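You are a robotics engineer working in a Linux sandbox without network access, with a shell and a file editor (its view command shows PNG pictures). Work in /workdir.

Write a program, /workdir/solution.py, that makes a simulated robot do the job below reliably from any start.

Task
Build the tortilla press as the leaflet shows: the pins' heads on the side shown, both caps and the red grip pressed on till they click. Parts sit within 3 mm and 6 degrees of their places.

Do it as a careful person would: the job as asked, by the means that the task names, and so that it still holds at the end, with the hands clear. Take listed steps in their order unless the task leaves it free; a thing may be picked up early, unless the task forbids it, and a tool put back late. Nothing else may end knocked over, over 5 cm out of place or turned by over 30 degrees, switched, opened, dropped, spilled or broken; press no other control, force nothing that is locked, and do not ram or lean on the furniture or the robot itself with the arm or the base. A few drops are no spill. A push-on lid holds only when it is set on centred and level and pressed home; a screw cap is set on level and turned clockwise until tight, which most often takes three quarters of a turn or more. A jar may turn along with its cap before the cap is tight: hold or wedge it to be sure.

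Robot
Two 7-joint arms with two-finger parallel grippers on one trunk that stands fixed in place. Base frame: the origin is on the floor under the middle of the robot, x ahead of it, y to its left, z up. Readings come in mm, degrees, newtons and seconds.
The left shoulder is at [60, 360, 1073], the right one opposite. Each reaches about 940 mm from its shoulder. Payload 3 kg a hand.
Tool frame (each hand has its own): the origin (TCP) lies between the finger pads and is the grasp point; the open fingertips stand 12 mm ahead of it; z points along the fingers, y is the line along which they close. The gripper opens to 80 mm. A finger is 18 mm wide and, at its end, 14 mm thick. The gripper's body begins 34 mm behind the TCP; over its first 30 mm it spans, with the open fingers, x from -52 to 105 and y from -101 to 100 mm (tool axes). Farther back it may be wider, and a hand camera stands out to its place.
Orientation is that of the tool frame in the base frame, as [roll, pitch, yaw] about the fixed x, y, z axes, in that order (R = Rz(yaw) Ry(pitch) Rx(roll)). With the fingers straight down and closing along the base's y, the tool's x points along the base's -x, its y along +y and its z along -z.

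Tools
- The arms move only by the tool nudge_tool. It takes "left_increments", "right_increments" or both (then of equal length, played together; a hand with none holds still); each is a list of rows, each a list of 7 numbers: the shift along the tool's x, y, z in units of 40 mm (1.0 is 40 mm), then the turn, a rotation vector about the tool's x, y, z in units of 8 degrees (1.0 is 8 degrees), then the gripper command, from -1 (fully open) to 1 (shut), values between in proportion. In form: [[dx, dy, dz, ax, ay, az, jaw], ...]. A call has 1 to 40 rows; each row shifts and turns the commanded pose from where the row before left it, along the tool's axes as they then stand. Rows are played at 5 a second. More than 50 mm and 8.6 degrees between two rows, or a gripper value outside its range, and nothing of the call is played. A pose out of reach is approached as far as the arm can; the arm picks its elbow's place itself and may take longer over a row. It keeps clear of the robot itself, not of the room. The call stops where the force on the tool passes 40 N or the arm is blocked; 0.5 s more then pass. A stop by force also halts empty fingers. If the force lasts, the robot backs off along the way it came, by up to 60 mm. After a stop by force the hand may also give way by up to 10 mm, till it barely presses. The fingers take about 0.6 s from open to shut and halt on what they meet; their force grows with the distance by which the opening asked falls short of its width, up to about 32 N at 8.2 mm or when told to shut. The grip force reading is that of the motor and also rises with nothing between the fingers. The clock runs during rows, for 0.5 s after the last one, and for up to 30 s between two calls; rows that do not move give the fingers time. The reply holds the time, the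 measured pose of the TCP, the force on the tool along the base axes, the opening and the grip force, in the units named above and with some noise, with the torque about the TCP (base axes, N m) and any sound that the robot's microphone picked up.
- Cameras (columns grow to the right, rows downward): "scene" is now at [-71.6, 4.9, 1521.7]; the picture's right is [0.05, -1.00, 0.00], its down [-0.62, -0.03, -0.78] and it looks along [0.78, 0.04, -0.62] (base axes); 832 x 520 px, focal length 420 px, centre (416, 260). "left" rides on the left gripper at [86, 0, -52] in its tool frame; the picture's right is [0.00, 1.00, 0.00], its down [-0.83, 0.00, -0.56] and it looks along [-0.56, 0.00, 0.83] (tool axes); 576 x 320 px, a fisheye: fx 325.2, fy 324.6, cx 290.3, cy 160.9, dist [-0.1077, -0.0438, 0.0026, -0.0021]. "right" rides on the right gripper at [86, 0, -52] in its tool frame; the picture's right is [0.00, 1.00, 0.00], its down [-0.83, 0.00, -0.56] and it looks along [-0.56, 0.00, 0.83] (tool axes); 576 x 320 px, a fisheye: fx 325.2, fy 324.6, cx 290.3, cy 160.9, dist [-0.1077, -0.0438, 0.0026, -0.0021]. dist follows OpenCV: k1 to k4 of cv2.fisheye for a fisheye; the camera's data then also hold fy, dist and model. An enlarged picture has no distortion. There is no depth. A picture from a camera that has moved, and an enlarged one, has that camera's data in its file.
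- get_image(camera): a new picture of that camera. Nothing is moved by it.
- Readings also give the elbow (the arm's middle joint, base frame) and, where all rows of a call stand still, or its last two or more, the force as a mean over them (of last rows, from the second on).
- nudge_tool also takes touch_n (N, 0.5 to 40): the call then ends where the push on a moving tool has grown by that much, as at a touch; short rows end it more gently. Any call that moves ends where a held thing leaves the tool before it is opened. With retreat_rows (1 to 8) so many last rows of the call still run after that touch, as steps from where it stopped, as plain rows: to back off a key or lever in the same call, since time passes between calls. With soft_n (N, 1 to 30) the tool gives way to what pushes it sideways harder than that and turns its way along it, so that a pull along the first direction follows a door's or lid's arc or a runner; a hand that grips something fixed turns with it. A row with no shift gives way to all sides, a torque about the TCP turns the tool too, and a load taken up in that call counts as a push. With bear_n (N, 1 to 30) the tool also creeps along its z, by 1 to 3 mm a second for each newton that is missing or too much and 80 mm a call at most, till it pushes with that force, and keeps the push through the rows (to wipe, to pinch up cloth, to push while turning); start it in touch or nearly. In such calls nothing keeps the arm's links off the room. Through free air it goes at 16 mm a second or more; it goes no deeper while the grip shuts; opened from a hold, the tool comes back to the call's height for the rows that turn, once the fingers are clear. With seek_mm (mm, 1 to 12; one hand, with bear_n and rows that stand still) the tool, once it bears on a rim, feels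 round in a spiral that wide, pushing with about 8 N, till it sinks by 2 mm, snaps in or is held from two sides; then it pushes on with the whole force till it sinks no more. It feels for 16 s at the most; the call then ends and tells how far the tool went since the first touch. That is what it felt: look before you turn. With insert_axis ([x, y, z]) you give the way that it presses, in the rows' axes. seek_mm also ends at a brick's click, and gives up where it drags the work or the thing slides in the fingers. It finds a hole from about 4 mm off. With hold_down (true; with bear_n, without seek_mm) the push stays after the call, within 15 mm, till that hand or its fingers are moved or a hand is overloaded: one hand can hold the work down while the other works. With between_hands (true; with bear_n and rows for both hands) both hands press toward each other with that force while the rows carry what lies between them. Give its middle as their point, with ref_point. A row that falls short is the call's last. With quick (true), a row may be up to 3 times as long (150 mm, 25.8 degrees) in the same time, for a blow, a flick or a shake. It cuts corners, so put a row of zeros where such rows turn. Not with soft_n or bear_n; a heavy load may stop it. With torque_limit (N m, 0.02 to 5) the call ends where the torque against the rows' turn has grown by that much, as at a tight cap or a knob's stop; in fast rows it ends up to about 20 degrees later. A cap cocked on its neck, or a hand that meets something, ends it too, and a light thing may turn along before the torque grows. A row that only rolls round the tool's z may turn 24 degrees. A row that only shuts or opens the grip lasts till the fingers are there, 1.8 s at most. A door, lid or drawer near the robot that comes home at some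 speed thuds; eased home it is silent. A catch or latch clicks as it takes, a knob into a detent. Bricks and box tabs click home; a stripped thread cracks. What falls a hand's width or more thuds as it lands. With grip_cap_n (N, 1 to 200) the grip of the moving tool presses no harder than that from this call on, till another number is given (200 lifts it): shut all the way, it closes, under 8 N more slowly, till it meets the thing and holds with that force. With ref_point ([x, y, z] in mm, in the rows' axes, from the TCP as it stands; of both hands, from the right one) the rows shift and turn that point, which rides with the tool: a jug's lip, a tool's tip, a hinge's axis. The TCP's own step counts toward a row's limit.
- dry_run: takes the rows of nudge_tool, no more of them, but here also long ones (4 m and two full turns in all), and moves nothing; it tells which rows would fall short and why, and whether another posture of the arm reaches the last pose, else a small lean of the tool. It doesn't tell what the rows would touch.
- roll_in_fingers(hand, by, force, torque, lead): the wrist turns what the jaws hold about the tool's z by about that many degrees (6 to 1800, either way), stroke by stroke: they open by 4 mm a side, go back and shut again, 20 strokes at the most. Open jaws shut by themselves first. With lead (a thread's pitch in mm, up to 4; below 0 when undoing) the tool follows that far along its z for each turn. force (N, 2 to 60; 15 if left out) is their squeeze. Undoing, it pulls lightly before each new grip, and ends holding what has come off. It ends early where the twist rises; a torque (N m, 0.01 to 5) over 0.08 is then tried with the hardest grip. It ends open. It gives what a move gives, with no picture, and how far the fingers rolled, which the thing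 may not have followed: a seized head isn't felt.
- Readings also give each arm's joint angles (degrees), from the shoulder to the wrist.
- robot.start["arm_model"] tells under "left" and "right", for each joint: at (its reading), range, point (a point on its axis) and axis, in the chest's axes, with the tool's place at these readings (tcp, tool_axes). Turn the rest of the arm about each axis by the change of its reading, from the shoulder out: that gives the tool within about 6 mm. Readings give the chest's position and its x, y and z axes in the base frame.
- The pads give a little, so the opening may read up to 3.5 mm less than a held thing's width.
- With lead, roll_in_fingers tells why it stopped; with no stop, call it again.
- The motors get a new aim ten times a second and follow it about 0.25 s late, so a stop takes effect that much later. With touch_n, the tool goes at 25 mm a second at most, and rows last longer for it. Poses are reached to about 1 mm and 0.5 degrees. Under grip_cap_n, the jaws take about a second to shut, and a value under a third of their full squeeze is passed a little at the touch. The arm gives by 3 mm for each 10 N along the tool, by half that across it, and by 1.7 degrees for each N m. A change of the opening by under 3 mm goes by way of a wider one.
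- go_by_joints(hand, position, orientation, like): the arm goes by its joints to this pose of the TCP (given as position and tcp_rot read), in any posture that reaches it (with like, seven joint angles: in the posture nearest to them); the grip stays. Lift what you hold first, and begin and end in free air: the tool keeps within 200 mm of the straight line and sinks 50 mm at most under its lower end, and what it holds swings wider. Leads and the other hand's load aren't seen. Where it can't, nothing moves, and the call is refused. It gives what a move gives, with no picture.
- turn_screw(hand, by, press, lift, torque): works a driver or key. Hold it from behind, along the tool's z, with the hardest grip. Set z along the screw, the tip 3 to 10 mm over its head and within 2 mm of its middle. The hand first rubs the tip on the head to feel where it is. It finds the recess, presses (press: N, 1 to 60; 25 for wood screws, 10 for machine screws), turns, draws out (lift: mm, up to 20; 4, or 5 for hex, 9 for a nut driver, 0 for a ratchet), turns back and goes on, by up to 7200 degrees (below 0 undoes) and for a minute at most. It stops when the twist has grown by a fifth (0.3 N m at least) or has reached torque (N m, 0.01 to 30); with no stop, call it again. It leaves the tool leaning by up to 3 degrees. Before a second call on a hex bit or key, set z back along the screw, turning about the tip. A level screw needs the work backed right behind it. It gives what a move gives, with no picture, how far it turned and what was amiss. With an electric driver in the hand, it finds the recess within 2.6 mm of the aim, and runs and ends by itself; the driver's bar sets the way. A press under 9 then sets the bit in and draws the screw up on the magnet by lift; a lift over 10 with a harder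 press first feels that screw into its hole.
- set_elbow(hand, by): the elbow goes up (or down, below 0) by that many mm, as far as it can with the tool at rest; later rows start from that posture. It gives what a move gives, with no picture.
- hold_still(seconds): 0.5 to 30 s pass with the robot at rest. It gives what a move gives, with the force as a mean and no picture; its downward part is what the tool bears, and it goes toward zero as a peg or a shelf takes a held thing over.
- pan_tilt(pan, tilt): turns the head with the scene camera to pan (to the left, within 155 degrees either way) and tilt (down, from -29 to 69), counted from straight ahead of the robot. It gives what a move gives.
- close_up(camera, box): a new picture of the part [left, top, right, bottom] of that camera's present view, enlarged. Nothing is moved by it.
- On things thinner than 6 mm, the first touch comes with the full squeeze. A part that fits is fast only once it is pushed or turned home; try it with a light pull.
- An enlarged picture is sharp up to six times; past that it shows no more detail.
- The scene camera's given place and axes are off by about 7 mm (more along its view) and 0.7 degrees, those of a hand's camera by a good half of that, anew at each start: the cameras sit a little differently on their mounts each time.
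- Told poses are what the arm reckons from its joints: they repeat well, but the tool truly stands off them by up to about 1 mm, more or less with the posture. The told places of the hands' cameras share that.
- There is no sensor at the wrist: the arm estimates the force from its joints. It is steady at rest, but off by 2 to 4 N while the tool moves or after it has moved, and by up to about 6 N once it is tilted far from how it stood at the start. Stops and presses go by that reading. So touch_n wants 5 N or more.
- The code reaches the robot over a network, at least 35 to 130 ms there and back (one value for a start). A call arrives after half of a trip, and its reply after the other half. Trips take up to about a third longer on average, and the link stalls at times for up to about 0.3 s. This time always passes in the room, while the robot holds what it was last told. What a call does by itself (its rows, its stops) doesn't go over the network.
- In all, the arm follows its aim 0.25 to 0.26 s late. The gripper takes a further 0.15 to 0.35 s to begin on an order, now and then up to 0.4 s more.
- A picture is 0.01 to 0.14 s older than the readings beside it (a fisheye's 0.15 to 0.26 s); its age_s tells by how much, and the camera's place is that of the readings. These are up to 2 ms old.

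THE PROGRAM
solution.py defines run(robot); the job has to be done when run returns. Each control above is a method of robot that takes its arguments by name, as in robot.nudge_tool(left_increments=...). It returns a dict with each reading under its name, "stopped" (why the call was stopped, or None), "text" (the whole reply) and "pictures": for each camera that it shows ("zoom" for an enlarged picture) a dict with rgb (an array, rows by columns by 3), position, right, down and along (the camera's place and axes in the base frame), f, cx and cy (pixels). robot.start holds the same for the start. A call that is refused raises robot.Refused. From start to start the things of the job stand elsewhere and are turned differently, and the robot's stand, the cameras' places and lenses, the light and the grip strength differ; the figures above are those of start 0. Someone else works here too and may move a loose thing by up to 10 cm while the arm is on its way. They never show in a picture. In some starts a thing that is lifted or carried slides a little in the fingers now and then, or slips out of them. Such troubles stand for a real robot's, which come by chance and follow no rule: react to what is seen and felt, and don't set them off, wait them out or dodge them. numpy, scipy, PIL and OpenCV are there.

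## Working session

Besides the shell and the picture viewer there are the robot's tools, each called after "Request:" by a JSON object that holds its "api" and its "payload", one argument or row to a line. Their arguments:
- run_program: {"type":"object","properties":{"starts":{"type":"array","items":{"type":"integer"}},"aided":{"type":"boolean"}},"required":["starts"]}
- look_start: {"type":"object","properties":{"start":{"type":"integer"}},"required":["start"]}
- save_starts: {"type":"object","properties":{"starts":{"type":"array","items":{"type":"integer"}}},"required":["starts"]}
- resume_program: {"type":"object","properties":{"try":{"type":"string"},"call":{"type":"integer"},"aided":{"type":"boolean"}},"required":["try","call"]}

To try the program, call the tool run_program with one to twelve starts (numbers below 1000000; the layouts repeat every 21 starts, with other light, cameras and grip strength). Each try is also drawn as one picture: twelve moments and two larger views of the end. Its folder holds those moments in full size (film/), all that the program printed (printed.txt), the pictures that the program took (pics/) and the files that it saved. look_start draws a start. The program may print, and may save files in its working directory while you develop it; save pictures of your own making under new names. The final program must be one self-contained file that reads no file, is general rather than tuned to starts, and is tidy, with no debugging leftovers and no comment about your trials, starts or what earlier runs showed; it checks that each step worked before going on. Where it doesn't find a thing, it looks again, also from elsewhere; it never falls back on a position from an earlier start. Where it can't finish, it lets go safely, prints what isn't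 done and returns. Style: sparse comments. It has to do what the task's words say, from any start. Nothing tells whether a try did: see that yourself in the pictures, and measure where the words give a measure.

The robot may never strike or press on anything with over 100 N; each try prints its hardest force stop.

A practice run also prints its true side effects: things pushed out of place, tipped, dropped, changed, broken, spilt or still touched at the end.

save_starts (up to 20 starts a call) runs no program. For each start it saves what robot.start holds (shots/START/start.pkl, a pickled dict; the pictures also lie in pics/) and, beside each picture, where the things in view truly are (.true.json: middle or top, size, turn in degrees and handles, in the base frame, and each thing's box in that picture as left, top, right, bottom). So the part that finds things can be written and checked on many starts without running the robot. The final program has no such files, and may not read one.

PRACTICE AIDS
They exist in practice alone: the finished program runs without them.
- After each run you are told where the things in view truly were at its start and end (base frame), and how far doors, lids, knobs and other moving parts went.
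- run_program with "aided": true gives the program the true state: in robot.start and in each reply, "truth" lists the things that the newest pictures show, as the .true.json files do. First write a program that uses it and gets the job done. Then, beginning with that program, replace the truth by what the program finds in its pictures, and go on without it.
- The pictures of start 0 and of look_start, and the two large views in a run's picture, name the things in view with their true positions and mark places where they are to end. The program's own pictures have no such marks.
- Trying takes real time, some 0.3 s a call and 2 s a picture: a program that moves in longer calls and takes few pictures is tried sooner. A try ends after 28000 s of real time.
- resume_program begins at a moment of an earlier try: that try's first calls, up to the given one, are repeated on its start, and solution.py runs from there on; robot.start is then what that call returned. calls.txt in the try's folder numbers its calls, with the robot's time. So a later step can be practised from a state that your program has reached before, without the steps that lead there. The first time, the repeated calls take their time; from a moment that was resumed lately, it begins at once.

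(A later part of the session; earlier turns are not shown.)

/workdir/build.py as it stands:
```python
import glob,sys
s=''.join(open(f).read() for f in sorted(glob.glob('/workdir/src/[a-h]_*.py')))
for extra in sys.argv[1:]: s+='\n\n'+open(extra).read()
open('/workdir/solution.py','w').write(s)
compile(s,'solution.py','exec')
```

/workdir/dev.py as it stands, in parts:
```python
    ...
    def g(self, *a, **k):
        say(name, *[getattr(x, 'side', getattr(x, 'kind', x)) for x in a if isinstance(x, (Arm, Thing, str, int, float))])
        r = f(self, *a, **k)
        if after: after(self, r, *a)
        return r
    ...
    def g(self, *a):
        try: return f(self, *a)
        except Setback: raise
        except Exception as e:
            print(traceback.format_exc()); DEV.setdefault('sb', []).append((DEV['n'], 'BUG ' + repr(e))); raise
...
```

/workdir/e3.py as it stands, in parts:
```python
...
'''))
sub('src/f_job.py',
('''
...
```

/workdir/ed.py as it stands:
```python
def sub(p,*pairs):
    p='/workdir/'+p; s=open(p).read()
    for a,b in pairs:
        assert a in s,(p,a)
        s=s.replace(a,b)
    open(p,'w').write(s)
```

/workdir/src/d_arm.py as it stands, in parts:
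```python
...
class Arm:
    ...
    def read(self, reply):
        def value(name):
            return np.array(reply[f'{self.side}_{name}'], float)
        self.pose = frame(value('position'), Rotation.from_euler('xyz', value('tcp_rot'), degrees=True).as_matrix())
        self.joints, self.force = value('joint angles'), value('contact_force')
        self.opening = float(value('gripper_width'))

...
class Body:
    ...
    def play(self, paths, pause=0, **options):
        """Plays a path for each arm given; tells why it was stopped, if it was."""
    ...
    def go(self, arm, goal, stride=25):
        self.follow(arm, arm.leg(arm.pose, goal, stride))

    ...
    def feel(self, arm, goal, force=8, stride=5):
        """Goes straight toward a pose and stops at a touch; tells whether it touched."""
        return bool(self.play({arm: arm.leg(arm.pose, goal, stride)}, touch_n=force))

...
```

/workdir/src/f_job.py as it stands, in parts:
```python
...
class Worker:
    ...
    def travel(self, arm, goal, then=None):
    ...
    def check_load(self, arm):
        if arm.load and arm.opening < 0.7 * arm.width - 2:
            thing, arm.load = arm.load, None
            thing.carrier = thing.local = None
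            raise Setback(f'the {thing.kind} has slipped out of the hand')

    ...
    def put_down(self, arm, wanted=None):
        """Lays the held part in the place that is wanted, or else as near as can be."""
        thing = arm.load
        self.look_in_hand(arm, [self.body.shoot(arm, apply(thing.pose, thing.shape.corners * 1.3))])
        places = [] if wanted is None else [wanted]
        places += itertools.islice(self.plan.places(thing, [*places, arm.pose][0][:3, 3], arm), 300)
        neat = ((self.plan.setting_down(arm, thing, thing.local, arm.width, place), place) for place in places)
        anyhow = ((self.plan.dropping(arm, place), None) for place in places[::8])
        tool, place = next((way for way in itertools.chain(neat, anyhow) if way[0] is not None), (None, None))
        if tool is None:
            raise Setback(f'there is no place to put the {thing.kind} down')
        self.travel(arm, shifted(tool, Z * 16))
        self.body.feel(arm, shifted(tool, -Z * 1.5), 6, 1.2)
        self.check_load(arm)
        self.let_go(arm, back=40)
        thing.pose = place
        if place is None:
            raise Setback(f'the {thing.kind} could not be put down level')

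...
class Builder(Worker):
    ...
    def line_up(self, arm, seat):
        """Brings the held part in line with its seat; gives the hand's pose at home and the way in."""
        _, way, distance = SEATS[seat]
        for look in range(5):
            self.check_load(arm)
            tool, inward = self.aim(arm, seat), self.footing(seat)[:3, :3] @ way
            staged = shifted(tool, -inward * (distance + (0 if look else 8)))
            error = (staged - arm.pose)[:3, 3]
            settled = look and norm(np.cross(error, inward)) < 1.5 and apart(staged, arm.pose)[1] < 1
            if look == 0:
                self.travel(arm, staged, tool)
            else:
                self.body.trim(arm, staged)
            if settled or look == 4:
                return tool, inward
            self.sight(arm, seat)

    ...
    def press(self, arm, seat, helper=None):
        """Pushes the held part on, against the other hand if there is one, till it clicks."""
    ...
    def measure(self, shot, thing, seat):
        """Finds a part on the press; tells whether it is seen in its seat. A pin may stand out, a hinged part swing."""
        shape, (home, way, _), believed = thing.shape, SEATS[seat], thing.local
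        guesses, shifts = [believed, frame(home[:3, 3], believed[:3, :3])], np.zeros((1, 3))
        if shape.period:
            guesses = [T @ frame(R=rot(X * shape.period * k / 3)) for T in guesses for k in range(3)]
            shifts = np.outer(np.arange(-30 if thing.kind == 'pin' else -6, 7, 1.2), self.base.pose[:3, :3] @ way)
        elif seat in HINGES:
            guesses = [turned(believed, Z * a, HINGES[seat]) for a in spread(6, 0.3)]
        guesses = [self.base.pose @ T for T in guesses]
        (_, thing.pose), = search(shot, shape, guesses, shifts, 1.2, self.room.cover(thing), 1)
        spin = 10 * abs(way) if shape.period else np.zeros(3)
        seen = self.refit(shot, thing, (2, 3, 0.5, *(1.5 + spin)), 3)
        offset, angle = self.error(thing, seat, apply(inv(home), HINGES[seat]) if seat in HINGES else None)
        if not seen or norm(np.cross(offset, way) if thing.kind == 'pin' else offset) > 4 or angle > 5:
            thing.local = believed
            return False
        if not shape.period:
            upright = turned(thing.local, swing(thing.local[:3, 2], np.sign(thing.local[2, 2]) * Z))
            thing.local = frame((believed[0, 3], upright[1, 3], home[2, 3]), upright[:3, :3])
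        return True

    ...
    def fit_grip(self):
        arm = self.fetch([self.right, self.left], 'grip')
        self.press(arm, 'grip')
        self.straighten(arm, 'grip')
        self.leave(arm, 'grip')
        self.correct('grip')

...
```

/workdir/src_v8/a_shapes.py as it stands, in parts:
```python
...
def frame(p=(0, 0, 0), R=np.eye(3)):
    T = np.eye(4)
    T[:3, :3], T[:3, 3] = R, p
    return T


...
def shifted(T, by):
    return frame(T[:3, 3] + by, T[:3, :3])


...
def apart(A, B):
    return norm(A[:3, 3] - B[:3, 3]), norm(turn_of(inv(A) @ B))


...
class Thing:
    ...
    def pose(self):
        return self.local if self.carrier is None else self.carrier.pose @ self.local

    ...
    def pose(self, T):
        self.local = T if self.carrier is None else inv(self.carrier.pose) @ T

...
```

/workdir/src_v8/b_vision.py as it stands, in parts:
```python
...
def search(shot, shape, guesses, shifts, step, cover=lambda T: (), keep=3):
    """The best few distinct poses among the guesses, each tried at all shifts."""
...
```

```bash
cd /workdir && python3 - <<'E'
from ed import sub
sub('src/f_job.py',
("""            if look == 0:
                self.travel(arm, staged, tool)
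""","""            if look == 0 or apart(staged, arm.pose)[1] > 20:
                self.travel(arm, staged, tool)
"""),
("""            thing.local = frame((believed[0, 3], upright[1, 3], home[2, 3]), upright[:3, :3])
""","""            x, y, _ = upright[:3, 3]
            thing.local = frame((np.clip(believed[0, 3], x - 1.2, x + 1.2), y, home[2, 3]), upright[:3, :3])
"""),
("""        self.press(arm, 'grip')
""","""        self.press(arm, 'grip')
        # Pressing has driven the lever to the end of its play.
        self.body.go(arm, shifted(arm.pose, -self.base.pose[:3, 0] * 1.2))
"""),
("""        self.body.feel(arm, shifted(tool, -Z * 1.5), 6, 1.2)
        self.check_load(arm)
""","""        self.body.feel(arm, shifted(tool, -Z * 1.5), 6, 1.2)
        self.body.go(arm, shifted(arm.pose, Z * 0.8))
        self.check_load(arm)
"""))
E
cat > ms.py <<'E'
import re,glob,numpy as np
np.set_printoptions(precision=2,suppress=True)
D={}
for run in sorted(glob.glob('runs/039*')+glob.glob('runs/040*')):
    L=open(run+'/printed.txt').read().split('\n')
    for a,b in zip(L,L[1:]):
        m=re.search(r'fit refit (\w+) \[\d+\] (\S+) moved \[(.*?)\]',a); n=re.search(r'error (plate|block|lever) True \[(.*?)\] \S+ err \[(.*?)\].*base err \[(.*?)\]',b)
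        if m and n:
            mv,e,be=(np.array(g.split(),float) for g in (m.group(3),n.group(3),n.group(4)))
            D.setdefault(n.group(1),[]).append([e[0]-be[0],e[0]+mv[0]-be[0],e[0]-be[0]+np.sign(mv[0])*max(abs(mv[0])-1.2,0)])
for k,v in D.items():
    v=np.array(v); print(k,len(v),'believed/measured/clipped mean',v.mean(0),'sd',v.std(0),'max',abs(v).max(0))
E
python3 ms.py
```

```text
plate 128 believed/measured/clipped mean [ 0.09 -0.05 -0.09] sd [1.86 0.67 1.12] max [8.4 2.4 3.6]
block 81 believed/measured/clipped mean [0.05 0.03 0.05] sd [0.61 0.59 0.61] max [1.3 1.5 1.3]
lever 78 believed/measured/clipped mean [-0.18 -0.25 -0.15] sd [1.   0.59 0.95] max [2.5 1.4 2.5]
```

```bash
cd /workdir && python3 - <<'E'
from ed import sub
sub('src/f_job.py',
("""            x, y, _ = upright[:3, 3]
            thing.local = frame((np.clip(believed[0, 3], x - 1.2, x + 1.2), y, home[2, 3]), upright[:3, :3])
""","""            thing.local = frame((*upright[:2, 3], home[2, 3]), upright[:3, :3])
"""))
E
python3 build.py dev.py; python3 - <<'E'
import glob,re,collections
C=collections.Counter()
for run in sorted(glob.glob('/workdir/runs/039*')+glob.glob('/workdir/runs/040*')):
    L=open(run+'/printed.txt').read().split('\n'); seat=None; tries=collections.Counter(); extra=[]
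    for l in L:
        m=re.search(r'\] slide_in \w+ ([a-z ]+) ',l)
        if m: seat=m.group(1)
        if re.search(r'\] (STEP|let_go|press$|butt_lever|straighten)',l) and 'press' not in l: seat=None
        if seat and "nudge" in l and "'touch_n': 8" in l: tries[seat]+=1
        m=re.search(r'\] (draw_out|draw_rest|make_room|look_about|put_down)',l)
        if m: extra.append(m.group(1)[-4:])
        if 'DRIFT' in l and re.search(r'gap (-|\d$)',l): extra.append(l.split('gap')[-1])
        if 'leant' in l: extra.append('LEANT')
    print(run[-8:],{k:v for k,v in tries.items() if v>1},' '.join(extra))
E
```

```text
_start78 {'plate': 2, 'low pin': 2, 'high pin': 2} down down
_start79 {'plate': 2, 'low pin': 2, 'high pin': 2} down down
_start80 {'plate': 9, 'low pin': 2, 'high pin': 2} down  9
_start81 {'plate': 2, 'low pin': 2, 'high pin': 2} down down
_start82 {'plate': 8, 'low pin': 2, 'high pin': 2} down down down
_start84 {'plate': 3, 'low pin': 3, 'high pin': 2} down down down
_start85 {'plate': 4, 'low pin': 2, 'high pin': 2} down down down
_start86 {'plate': 2, 'low pin': 2, 'high pin': 2} _out down down
_start87 {'plate': 5, 'low pin': 2, 'high pin': 2} down down
_start88 {'plate': 4, 'low pin': 2, 'block': 4, 'high pin': 2} down down
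_start89 {'plate': 2, 'low pin': 2, 'high pin': 2} down
_start90 {'plate': 2, 'low pin': 2, 'high pin': 2} down down
start100 {'plate': 2, 'low pin': 2, 'high pin': 2} down _out down
start101 {'plate': 5, 'low pin': 2, 'high pin': 2} 
start102 {'plate': 2, 'low pin': 2, 'high pin': 2} down down
_start91 {'plate': 2, 'low pin': 2, 'high pin': 2} down down
_start92 {'plate': 2, 'low pin': 2, 'high pin': 2, 'high cap': 3} down down
_start93 {'plate': 3, 'low pin': 2, 'high pin': 2} down down
_start94 {'plate': 6, 'low pin': 2, 'high pin': 2} down down down
_start95 {'plate': 2, 'low pin': 2, 'high pin': 6} down down down down
_start96 {'plate': 2, 'low pin': 2, 'high pin': 2} down _out room rest down
_start97 {'plate': 2, 'low pin': 2, 'high pin': 2} down down
_start98 {'plate': 2, 'low pin': 2, 'high pin': 2} down
_start99 {'plate': 8, 'low pin': 2, 'block': 27, 'high pin': 3} down down down down down down
```

```bash
cd /workdir; ls; wc -l src/*.py; cat dev.cfg; ls runs 2>/dev/null | tail -5
```

```text
a1.py
a2.py
a3.py
a4.py
a5.py
build.py
cache
cal.py
ck.py
d1.py
dbg.py
dev.cfg
dev.py
e1.py
e2.py
e3.py
ed.py
fake.py
fc.py
fc2.py
fk.out
fk.sh
h1.py
ik1.py
ik2.py
ik3.py
k1.py
lf.py
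lg.sh
lib0.py
m1.pkl
m1.py
m2.pkl
m2.py
m3.pkl
m3.py
meas.py
mont.py
ms.py
ph.py
ph2.py
ph3.py
ph4.py
ph5.py
pics
prof.py
runs
shots
sol_keep.py
solution.py
src
src_v1
src_v2
src_v3
src_v4
src_v5
src_v6
src_v7
src_v8
start0
sv.py
t1.py
t2.py
t3.py
t4.py
tile.py
vf.py
w1.py
zs.py
   298 src/a_shapes.py
   206 src/b_vision.py
   186 src/c_room.py
   274 src/d_arm.py
   423 src/e_plan.py
   667 src/f_job.py
  2054 total


040_start95
040_start96
040_start97
040_start98
040_start99
```

```bash
cd /workdir; cp -r src src_v9; python3 build.py; wc solution.py; sed -n 1,520p solution.py
```

```text
  2054  13025 105248 solution.py
"""Builds the tortilla press. Lengths are in mm, angles in degrees, poses are 4 x 4 matrices."""
import contextlib
import itertools

import cv2
import numpy as np
from numpy.linalg import inv, norm
from scipy.spatial.transform import Rotation

X, Y, Z = np.eye(3)


class Setback(Exception):
    """A step did not work out; it may be tried again."""


# ---------------------------------------------------------------- geometry

def rot(vector):
    return Rotation.from_rotvec(np.array(vector, float), degrees=True).as_matrix()


def turn_of(R):
    return Rotation.from_matrix(R[:3, :3]).as_rotvec(degrees=True)


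def frame(p=(0, 0, 0), R=np.eye(3)):
    T = np.eye(4)
    T[:3, :3], T[:3, 3] = R, p
    return T


def level(x, y, z, yaw=0):
    return frame((x, y, z), rot(Z * yaw))


def shifted(T, by):
    return frame(T[:3, 3] + by, T[:3, :3])


def turned(T, vector, pivot=None):
    pivot = T[:3, 3] if pivot is None else pivot
    R = rot(vector)
    return frame(pivot + R @ (T[:3, 3] - pivot), R @ T[:3, :3])


def apply(T, points):
    return np.asarray(points) @ T[:3, :3].T + T[:3, 3]


def unit(v):
    return v / np.maximum(norm(v, axis=-1, keepdims=True), 1e-9)


def yaw_of(T):
    return np.degrees(np.arctan2(T[1, 0], T[0, 0]))


def wrap(angle, period=360):
    return (angle + period / 2) % period - period / 2


def swing(a, b):
    """The shortest turn that takes direction a to direction b."""
    axis = np.cross(a, b)
    return unit(axis) * np.degrees(np.arctan2(norm(axis), a @ b))


def apart(A, B):
    return norm(A[:3, 3] - B[:3, 3]), norm(turn_of(inv(A) @ B))


def grid(*axes):
    return np.stack(np.meshgrid(*axes, indexing='ij'), -1).reshape(-1, len(axes))


def spread(reach, step):
    n = int(np.ceil(reach / step))
    return np.arange(-n, n + 1) * step


def cube(middle, half):
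    return middle + grid(*[[-half, half]] * 3)


def thinned(array, most):
    return array[np.linspace(0, len(array) - 1, min(most, len(array))).astype(int)]


# ---------------------------------------------------------------- shapes of the parts

def arc(u, v, radius, start, end, n):
    a = np.radians(np.linspace(start, end, n))
    return np.c_[u + radius * np.cos(a), v + radius * np.sin(a)]


def polygon(n, flats, phase):
    return arc(0, 0, flats / 2 / np.cos(np.pi / n), phase, phase + 360, n + 1)[:-1]


def disc(diameter, u=0, v=0):
    return arc(u, v, diameter / 2, 0, 360, 25)[:-1]


def rect(u0, u1, v0, v1):
    return np.array([[u0, v0], [u1, v0], [u1, v1], [u0, v1]], float)


def rounded(u0, u1, v0, v1, r):
    corners = rect(u0 + r, u1 - r, v0 + r, v1 - r)
    return np.vstack([arc(u, v, r, 180 + 90 * i, 270 + 90 * i, 4) for i, (u, v) in enumerate(corners)])


def lift(profile, axis, w):
    return np.insert(profile, axis, w, axis=1)


class Solid:
    """A convex profile drawn out along an axis, with bevelled ends."""

    def __init__(self, profile, axis, lo, hi, colour=None, bevels=(0, 0)):
        mid, half = (profile.max(0) + profile.min(0)) / 2, np.ptp(profile, axis=0) / 2
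        layers = [(lo, bevels[0]), (lo + bevels[0], 0), (hi - bevels[1], 0), (hi, bevels[1])]
        rings = np.array([lift(mid + (profile - mid) * (1 - b / half), axis, w) for w, b in dict.fromkeys(layers)])
        ahead = np.roll(rings, -1, 1)
        sides = unit(np.cross(ahead[:-1] - rings[:-1], rings[1:] - rings[:-1]))
        sides *= np.sign(((rings[:-1] - rings.mean((0, 1))) * sides).sum(-1))[..., None]
        end = lift(0 * profile, axis, 1)[None]
        faces = np.concatenate([-end, sides, end])
        around = np.stack([rings, ahead, faces[:-1], faces[1:]], 2)
        along = np.stack([rings[:-1], rings[1:], sides, np.roll(sides, 1, 1)], 2)
        self.edges = np.concatenate([around, along]).reshape(-1, 4, 3)
        self.normals = np.vstack([sides.reshape(-1, 3), -end[0, 0], end[0, 0]])
        self.offsets = np.r_[(sides * rings[:-1]).sum(-1).ravel(), -lo, hi]
        self.lo, self.hi = rings.min((0, 1)), rings.max((0, 1))
        self.colour = colour

    def distance(self, points):
        outside = norm(np.maximum(np.maximum(self.lo - points, points - self.hi), 0), axis=1)
        near = outside < 25
        outside[near] = np.maximum(np.where(outside[near] > 0, outside[near], -np.inf),
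                                   (points[near] @ self.normals.T - self.offsets).max(1))
        return outside

    def blocks(self, points, rays):
        hit = norm(np.cross((self.lo + self.hi) / 2 - points, rays), axis=1) < norm(self.hi - self.lo) / 2
        rate = rays[hit] @ self.normals.T
        t = (self.offsets - 0.15 - points[hit] @ self.normals.T) / np.where(abs(rate) < 1e-9, 1e-9, rate)
        hit[hit] = np.maximum(np.where(rate < 0, t, 0).max(1), 0) < np.where(rate >= 0, t, 1e9).min(1)
        return hit


def mark(a, b, normal):
    """Lines drawn on a face."""
    a, b, normal = np.broadcast_arrays(np.atleast_2d(a), b, normal)
    return np.stack([a, b, normal, normal], 1).astype(float)


def hole(diameter, u, v, axis, w, side):
    ring = lift(disc(diameter, u, v), axis, w)
    return mark(ring, np.roll(ring, -1, 0), np.eye(3)[axis] * side)


def groove(profile, x):
    ring = lift(profile, 0, x)
    ahead = np.roll(ring, -1, 0)
    return mark(ring, ahead, unit((ring + ahead) * [0, 1, 1]))


class Shape:
    """Solids and marks, with points on their edges and inside them for matching pictures."""

    def __init__(self, solids, marks=(), step=2.0, height=0.0, period=None, outline=True):
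        self.solids, self.height, self.period = solids, height, period
        features = [s.edges for s in solids if outline] + list(marks)
        edges = np.concatenate(features)
        counts = np.maximum(1, np.round(norm(edges[:, 1] - edges[:, 0], axis=1) / step)).astype(int)
        a, b, self.face1, self.face2 = np.repeat(edges, counts, 0).transpose(1, 0, 2)
        self.points = a + (b - a) * np.concatenate([(np.arange(n) + 0.5) / n for n in counts])[:, None]
        self.tangents = unit(b - a)
        self.feature = np.repeat(np.repeat(np.arange(len(features)), list(map(len, features))), counts)
        self.drawn = self.feature >= len(features) - len(marks)
        self.sharp = (self.face1 * self.face2).sum(1) < 0.87
        self.lo, self.hi = np.min([s.lo for s in solids], 0), np.max([s.hi for s in solids], 0)
        self.centre, self.radius = (self.lo + self.hi) / 2, norm(self.hi - self.lo) / 2
        self.corners = grid(*zip(self.lo, self.hi))
        self.skin = thinned(self.points[~self.drawn], 400)
        self.inner = {}
        for colour in sorted({s.colour for s in solids} - {None}):
            own = [s for s in solids if s.colour == colour]
            cloud = np.vstack([s.lo + (s.hi - s.lo) * grid(*[np.linspace(0.1, 0.9, 5)] * 3) for s in own])
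            self.inner[colour] = thinned(cloud[np.min([s.distance(cloud) for s in own], 0) < -0.5], 97)

    def distance(self, points):
        return np.min([s.distance(points) for s in self.solids], 0)


def base_shape():
    solids = [Solid(rounded(-126, 126, -85, 85, 2.3), 2, 2.4, 32.5, 'brown', (1.8, 1.8)),
              Solid(rect(118, 122, 30, 93.9), 1, -17, 17, 'brown')]
    marks = []
    for (x, top, z), y in itertools.product([(-109.2, 78.7, 62.6), (105.2, 110, 94)], (-25.05, 25.05)):
        profile = np.vstack([[[x - 17, 30], [x + 17, 30]], arc(x + 7, top - 10, 10, 0, 90, 7),
                             arc(x - 7, top - 10, 10, 90, 180, 7)])
        solids.append(Solid(profile, 1, y - 8.05, y + 8.05, 'brown', (1, 1)))
        for side in (-1, 1):
            marks.append(hole(11.2, x, z, 1, y + 8.05 * side, side))
    return Shape(solids, marks)


def plate_shape():
    arm = np.vstack([[[35.2, 20], [35.2, 41.9]], arc(-92.65, 30.95, 10.95, 90, 270, 13)])
    return Shape([Solid(rounded(-72.8, 103.6, -85, 85, 6), 2, 0, 20, 'brown', (1.4, 1.4)),
                  Solid(arm, 1, -16, 16, 'beech', (0.5, 0.5)),
                  Solid(disc(16, -53.3), 2, 40, 50, None, (0, 0.5))]
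                 + [Solid(disc(8, 71.7, y), 2, 19, 32.1, 'beech', (0, 0.5)) for y in (-15, 15)],
                 [hole(11.1, -91.3, 30.3, 1, 16 * side, side) for side in (-1, 1)])


def block_shape():
    return Shape([Solid(rect(-20, 20, -28, 28), 2, -15, 15, 'teal', (1, 1))],
                 [hole(10.9, 0, y, 2, 15 * side, side) for y in (-15, 15) for side in (-1, 1)], 1.2, 15)


def lever_shape():
    bar = np.vstack([[[-99, 11], [-99, -11]], arc(116, 0, 11, -90, 90, 13)])
    return Shape([Solid(bar, 1, -16, 16, 'beech', (0.95, 0.95)), Solid(disc(9.8), 0, -127, -98, None, (0.9, 0))],
                 [hole(11.1, 116, 0, 1, 16 * side, side) for side in (-1, 1)], 2, 11)


def socket_shape(profile, length, colour, bore, band):
    return Shape([Solid(profile, 0, -length / 2, length / 2, colour, (0.8, 0.8))],
                 [hole(bore + 1.6, 0, 0, 0, length / 2, 1), groove(profile, band)],
                 1, profile[:, 1].max(), 360 / len(profile))


def pin_solids(y=0, z=0):
    return [Solid(polygon(6, 19, 0) + [y, z], 0, -48.5, -30.4, 'steel', (1, 1)),
            Solid(disc(8, y, z), 0, -31.5, 47.8, 'steel', (0, 1.1))]


def rest_solids():
    return [Solid(rect(x0, x1, -60, 60), 2, z0, z1, 'beech')
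            for x0, x1, z0, z1 in [(-49.5, 24, 0, 4.5), (-15.8, -7.8, 4, 16.7), (16.2, 24, 4, 16.7)]]


def leaflet_shape():
    def on_face(y, z):
        return [z * 148 / 265 - 0.1, y, z]
    face = unit(np.array([-265, 0, 148.0]))
    lines = [mark(on_face(-201, z), on_face(202, z), face) for z in (8, 85, 162, 238)]
    lines += [mark(on_face(y, 85), on_face(y, 238), face) for y in (-201, -100, 0.5, 101, 202)]
    return Shape([Solid(np.array([[0, 0], [193, 0], [148, 265.0]]), 1, -210, 210)], lines, 5)


def finger_shape(width):
    """Both fingers in the tool frame; the marks are the sharp edges of their pads."""
    solids, marks = [], []
    for side in (-1, 1):
        def at(x, y, z):
            return [x, side * (width / 2 + y), z]
        tip, shank = rect(0, 14.6, -6.3, 10.5), np.array([[8.3, -6.3], [16, -6.3], [27, -21], [27, -34], [14, -34]])
        solids += [Solid((p + [width / 2, 0]) * [side, 1], 0, -x, x) for p, x in ((tip, 9), (shank, 10))]
        marks += [mark(a, b, X) for a, b in [
            (at(8.8, 9.3, -5.3), at(8.8, 9.3, 6)), (at(8.8, 2, 8.9), at(8.8, 12, 8.9)),
            (at(8.8, 2, -6.3), at(8.8, 8, -6.3)), (at(-8.7, 1, -6.3), at(-8.7, 7.3, -6.3)),
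            (at(7.8, 8.3, -6.3), at(-7.7, 8.3, -6.3))]]
    return Shape(solids, marks, 0.5, outline=False)


SHAPES = {
    'base': base_shape(), 'plate': plate_shape(), 'block': block_shape(), 'lever': lever_shape(),
    'grip': socket_shape(polygon(8, 28, 22.5), 85, 'red', 10.9, 12.5),
    'cap': socket_shape(polygon(6, 19, 0), 20, 'brass', 8.8, -4),
    'pin': Shape(pin_solids(), (), 1, 9.5, 60), 'leaflet': leaflet_shape(), 'rest': Shape(rest_solids()),
    'full rest': Shape(rest_solids() + pin_solids(-28, 14.7) + pin_solids(28, 14.7)),
}


class Thing:
    """A part or a piece of the room. It lies loose, or goes along with its carrier: a hand or the base."""

    def __init__(self, kind):
        self.kind, self.shape = kind, SHAPES[kind]
        self.carrier = self.local = None

    @property
    def pose(self):
        return self.local if self.carrier is None else self.carrier.pose @ self.local

    @pose.setter
    def pose(self, T):
        self.local = T if self.carrier is None else inv(self.carrier.pose) @ T

    def attach(self, carrier):
        T = self.pose
        self.carrier = carrier
        self.pose = T


# ---------------------------------------------------------------- pictures

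# Mean and spread of log(red / green) and log(green / blue), against the grey of the room.
COLOURS = {'brown': (0.37, 0.25, 0.10, 0.13), 'beech': (0.19, 0.32, 0.08, 0.11), 'teal': (-0.60, -0.02, 0.25, 0.12),
           'red': (0.88, 0.12, 0.25, 0.15), 'brass': (0.20, 0.80, 0.12, 0.28), 'steel': (0.01, 0.0, 0.08, 0.10)}


def logs(rgb):
    return np.log(rgb.astype(np.float32) + 8)


def chroma(rgb):
    return -np.diff(logs(rgb), axis=-1)


def grey_of(rgb):
    tones = chroma(rgb[::3, ::3])[(rgb[::3, ::3].min(-1) > 50) & (rgb[::3, ::3].max(-1) < 245)]
    grey = np.median(tones, 0)
    for reach in (0.2, 0.1, 0.06):
        grey = np.median(tones[norm(tones - grey, axis=1) < reach], 0)
    return grey


def likeness(tones, colour):
    model = np.array(COLOURS[colour], np.float32)
    return np.exp(-0.5 * (((tones - model[:2]) / model[2:]) ** 2).sum(-1))


def edge_maps(rgb):
    """Edge strength from 0 to 1 for each of eight directions of the normal."""
    image = cv2.GaussianBlur(np.log(rgb.astype(np.float32) + 25), (0, 0), 0.7)
    gx, gy = (cv2.Sobel(image, cv2.CV_32F, *d, scale=1 / 8) for d in ((1, 0), (0, 1)))
    xx, xy, yy = (gx * gx).sum(-1), (gx * gy).sum(-1), (gy * gy).sum(-1)
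    maps = []
    for a in np.arange(8) * np.pi / 8:
        across = np.cos(a) ** 2 * xx + np.sin(2 * a) * xy + np.sin(a) ** 2 * yy
        strength = np.maximum(across - 4 * (xx + yy - across), 0)
        maps.append((strength / (strength + 0.045 ** 2)).astype(np.float32))
    return maps


class Shot:
    """A picture without distortion, and the pose of its camera."""

    def __init__(self, rgb, f, centre, pose, grey, screen=()):
        self.rgb, self.f, self.centre, self.pose, self.grey = rgb, f, np.array(centre), pose, grey
        self.screen = list(screen)
        self.size = np.array(rgb.shape[1::-1])
        self.smooth = cv2.GaussianBlur(rgb.astype(np.float32) / 100, (0, 0), 0.9)

    def project(self, points):
        q = (points - self.pose[:3, 3]) @ self.pose[:3, :3]
        return self.centre + self.f * q[..., :2] / np.maximum(q[..., 2:], 5)

    def inside(self, pixels, border=4):
        return ((pixels > border) & (pixels < self.size - 1 - border)).all(-1)

    def scale(self, points):
        return self.f / max(np.median((points - self.pose[:3, 3]) @ self.pose[:3, 2]), 20)

    def sample(self, image, pixels):
        return cv2.remap(image, pixels.astype(np.float32), None, cv2.INTER_LINEAR, borderMode=cv2.BORDER_REPLICATE)

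    def from_above(self, image, xs, ys, z):
        return self.sample(image, self.project(grid(xs, ys, [z])).reshape(len(xs), len(ys), 2))

    def hidden(self, points, cover):
        rays, hit = unit(self.pose[:3, 3] - points), np.zeros(len(points), bool)
        for shape, T in cover:
            near = ~hit & (norm(np.cross(apply(T, shape.centre) - points, rays), axis=1) < shape.radius)
            if near.any():
                p, r = apply(inv(T), points[near]), rays[near] @ T[:3, :3]
                hit[near] = np.any([s.blocks(p, r) for s in shape.solids], 0)
        return hit

    def edges(self, shape, T, cover=(), most=900):
        """The edge points of a shape that this picture should show, their normals in it, and their weights."""
        rays = unit(apply(inv(T), self.pose[:3, 3]) - shape.points)
        a, b = (shape.face1 * rays).sum(1), (shape.face2 * rays).sum(1)
        outline = (a > 0) != (b > 0)
        shown = outline | ((shape.sharp | shape.drawn) & (np.minimum(a, b) > 0.12))
        index = np.flatnonzero(shown & self.inside(self.project(apply(T, shape.points))))
        sizes = np.bincount(shape.feature[index])
        # Small features get more than their share of the points: they tell one end from the other.
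        share = 1.3 * most / np.sqrt(sizes[shape.feature[index]]) / max(np.sqrt(sizes).sum(), 1)
        index = index[np.diff(np.cumsum(np.minimum(share, 1)).astype(int), prepend=0) > 0]
        if len(shape.skin):
            index = index[~self.hidden(apply(T, shape.points[index]), [(shape, T), *self.screen, *cover])]
        points = apply(T, shape.points[index])
        along = unit(self.project(points + 0.01 * shape.tangents[index] @ T[:3, :3].T) - self.project(points))
        return shape.points[index], along[:, ::-1] * [1, -1], np.where(outline | shape.drawn, 1, 0.4)[index]

    def steps(self, pixels, normals, reach):
        """Offsets and heights of the five strongest changes along each normal."""
        k = np.arange(-reach - 2, reach + 3)
        line = pixels[:, None] + k[:, None] * normals[:, None]
        sideways = (normals[:, ::-1] * [1, -1])[:, None]
        profile = np.mean([self.sample(self.smooth, line + o * sideways) for o in (-2, -1, 0, 1, 2)], 0)
        change = norm(profile[:, 2:] - profile[:, :-2], axis=-1)
        a, b, c = change[:, :-2], change[:, 1:-1], change[:, 2:]
        heights = np.where((b > a) & (b >= c), b, 0)
        offsets = k[2:-2] + 0.5 * (a - c) / np.minimum(a - 2 * b + c, -1e-6)
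        best = np.argsort(-heights, 1)[:, :5]
        return np.take_along_axis(offsets, best, 1), np.take_along_axis(heights, best, 1)


class Matcher:
    """Scores many poses of a shape against the edges and colours in a part of a picture."""

    def __init__(self, shot, shape, around, reach, step):
        self.shot, self.shape = shot, shape
        pixels = shot.project(cube(around, reach + shape.radius))
        self.origin = np.clip(pixels.min(0), 0, shot.size - 16).astype(int)
        end = np.clip(pixels.max(0), self.origin + 16, shot.size).astype(int)
        crop = shot.rgb[self.origin[1]:end[1], self.origin[0]:end[0]]
        zoom = min(1, 2.2 / (step * shot.scale(around[None])))
        self.size = np.maximum(np.round((end - self.origin) * zoom), 8).astype(int)
        self.zoom = self.size / (end - self.origin)
        small = cv2.resize(crop, tuple(map(int, self.size)), interpolation=cv2.INTER_AREA)
        maps = [(m + cv2.dilate(m, np.ones((3, 3)))) / 2 for m in edge_maps(small)]
        maps += [likeness(chroma(small) - shot.grey, colour) for colour in shape.inner]
        self.maps = np.pad(maps, ((0, 0), (1, 1), (1, 1)), constant_values=0.25)

    def lookup(self, layers, points, shifts):
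        R, shot = self.shot.pose[:3, :3], self.shot
        q = ((points - shot.pose[:3, 3]) @ R).astype(np.float32) + (shifts @ R).astype(np.float32)[:, None]
        scale = shot.f / np.maximum(q[..., 2], 5)
        u, v = (np.clip((q[..., i] * scale + shot.centre[i] - self.origin[i] + 0.5) * self.zoom[i] + 1,
                        0, self.size[i] + 1).astype(int) for i in (0, 1))
        return self.maps[layers, v, u]

    def scores(self, T, shifts, cover=()):
        shot, shape = self.shot, self.shape
        points, normals, weights = shot.edges(shape, T, cover, 160)
        if len(points) < 12:
            return np.zeros(len(shifts))
        layers = np.round(np.arctan2(normals[:, 1], normals[:, 0]) * 8 / np.pi).astype(int) % 8
        score = self.lookup(layers, apply(T, points), shifts) @ weights / weights.sum()
        tints = []
        for layer, (colour, cloud) in enumerate(shape.inner.items(), 8):
            rays = unit(apply(inv(T), shot.pose[:3, 3]) - cloud)
            covered = np.any([s.blocks(cloud, rays) & (s.colour != colour) for s in shape.solids], 0)
            cloud = apply(T, cloud[~covered])
            cloud = cloud[~shot.hidden(cloud, shot.screen + list(cover)) & shot.inside(shot.project(cloud))]
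            if len(cloud) > 5:
                tints.append(self.lookup(layer, thinned(cloud, 30), shifts).mean(1))
        return score * (0.4 + 0.6 * np.minimum(np.mean(tints, 0) / 0.6, 1)) if tints else score


def search(shot, shape, guesses, shifts, step, cover=lambda T: (), keep=3):
    """The best few distinct poses among the guesses, each tried at all shifts."""
    matcher = Matcher(shot, shape, apply(guesses[0], shape.centre), abs(shifts).max(), step)
    found = []
    for T in guesses:
        scores = matcher.scores(T, shifts, cover(T))
        found.append((scores.max(), shifted(T, shifts[scores.argmax()])))
    best = []
    for score, T in sorted(found, key=lambda f: -f[0]):
        if len(best) < keep and all(np.max(np.divide(apart(T, B), (4 * step, 20))) > 1 for _, B in best):
            best.append((score, T))
    return best


def fit(shots, shape, T, sigmas, reach, axes=np.eye(3), prior=None, pivot=None, cover=lambda T: ()):
    """Pulls a pose onto the edges in the pictures; gives it with the share of its edges that are found.

    sigmas tell how far it may shift along and turn about the axes from the prior pose.
    """
    prior = T if prior is None else prior
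    pivot = prior[:3, 3] if pivot is None else pivot
    both = np.kron(np.eye(2), axes)
    stiffness = both @ np.diag(np.array(sigmas, float) ** -2) @ both.T
    scales = [shot.scale(apply(T, shape.corners)) for shot in shots]
    for width in np.geomspace(max(reach, 0.8 / max(scales)), 0.8 / max(scales), 6):
        seen = []
        for shot, scale in zip(shots, scales):
            points, normals, weights = shot.edges(shape, T, cover(T))
            if len(points) >= 12:
                pixels, blur = shot.project(apply(T, points)), max(0.8, width * scale)
                steps = shot.steps(pixels, normals, int(np.clip(2.5 * blur, 3, 60)))
                seen.append((shot, points, normals, weights, pixels, blur, max(1.3, 0.3 * scale), *steps))
        if not seen:
            return T, 0
        for _ in range(3):
            carried = T @ inv(prior)
            hub = apply(carried, pivot)
            H, g, shares = stiffness.copy(), -stiffness @ np.r_[hub - pivot, turn_of(carried)], []
            for shot, points, normals, weights, pixels, blur, tolerance, offsets, heights in seen:
                world, R = apply(T, points), shot.pose[:3, :3]
                now = shot.project(world)
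                errors = offsets - ((now - pixels) * normals).sum(1)[:, None]
                merits = np.clip(heights / 0.2, 0, 1) * (heights > 0.03) * np.exp(-0.5 * (errors / blur) ** 2)
                error, merit = errors[np.arange(len(now)), merits.argmax(1)], merits.max(1)
                slope = np.c_[normals * shot.f, -((now - shot.centre) * normals).sum(1)] @ R.T
                slope /= ((world - shot.pose[:3, 3]) @ R[:, 2])[:, None]
                J = np.c_[slope, np.radians(np.cross(world - hub, slope))]
                w = 0.3 * merit * weights / blur ** 2
                H, g = H + J.T @ (J * w[:, None]), g + J.T @ (w * error)
                hits = (np.clip(heights / 0.1, 0, 1) * (heights > 0.03) * (abs(errors) < tolerance)).max(1)
                shares.append((np.average(hits, weights=weights), min(weights.sum(), 60)))
            move = np.linalg.solve(H, g)
            T = shifted(turned(T, move[3:], hub), move[:3])
    found, counts = np.transpose(shares)
    return T, np.average(found, weights=counts)


# ---------------------------------------------------------------- the counter and what lies on it

COUNTER_HEIGHT, COUNTER_DEPTH = 915, 480
TINTS = {'base': 'brown', 'plate': 'brown', 'block': 'teal', 'lever': 'beech', 'grip': 'red', 'rest': 'beech',
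         'cap': 'brass', 'pin': 'steel'}
PIN_SLOTS = [frame((0, y, 14.7)) for y in (-28, 28)]


def stances(kind):
    """The ways in which a part can lie on a level face; the usual one comes first."""
    usual = frame((0, 0, SHAPES[kind].height))
    return {'pin': [frame((0, 0, 7.4), rot(Y * 4))],
            'cap': [usual, frame((0, 0, 10), rot(Y * 90)), frame((0, 0, 10), rot(Y * -90))],
            'block': [usual, frame((0, 0, 20), rot(Y * 90)), frame((0, 0, 28), rot(X * 90))],
```

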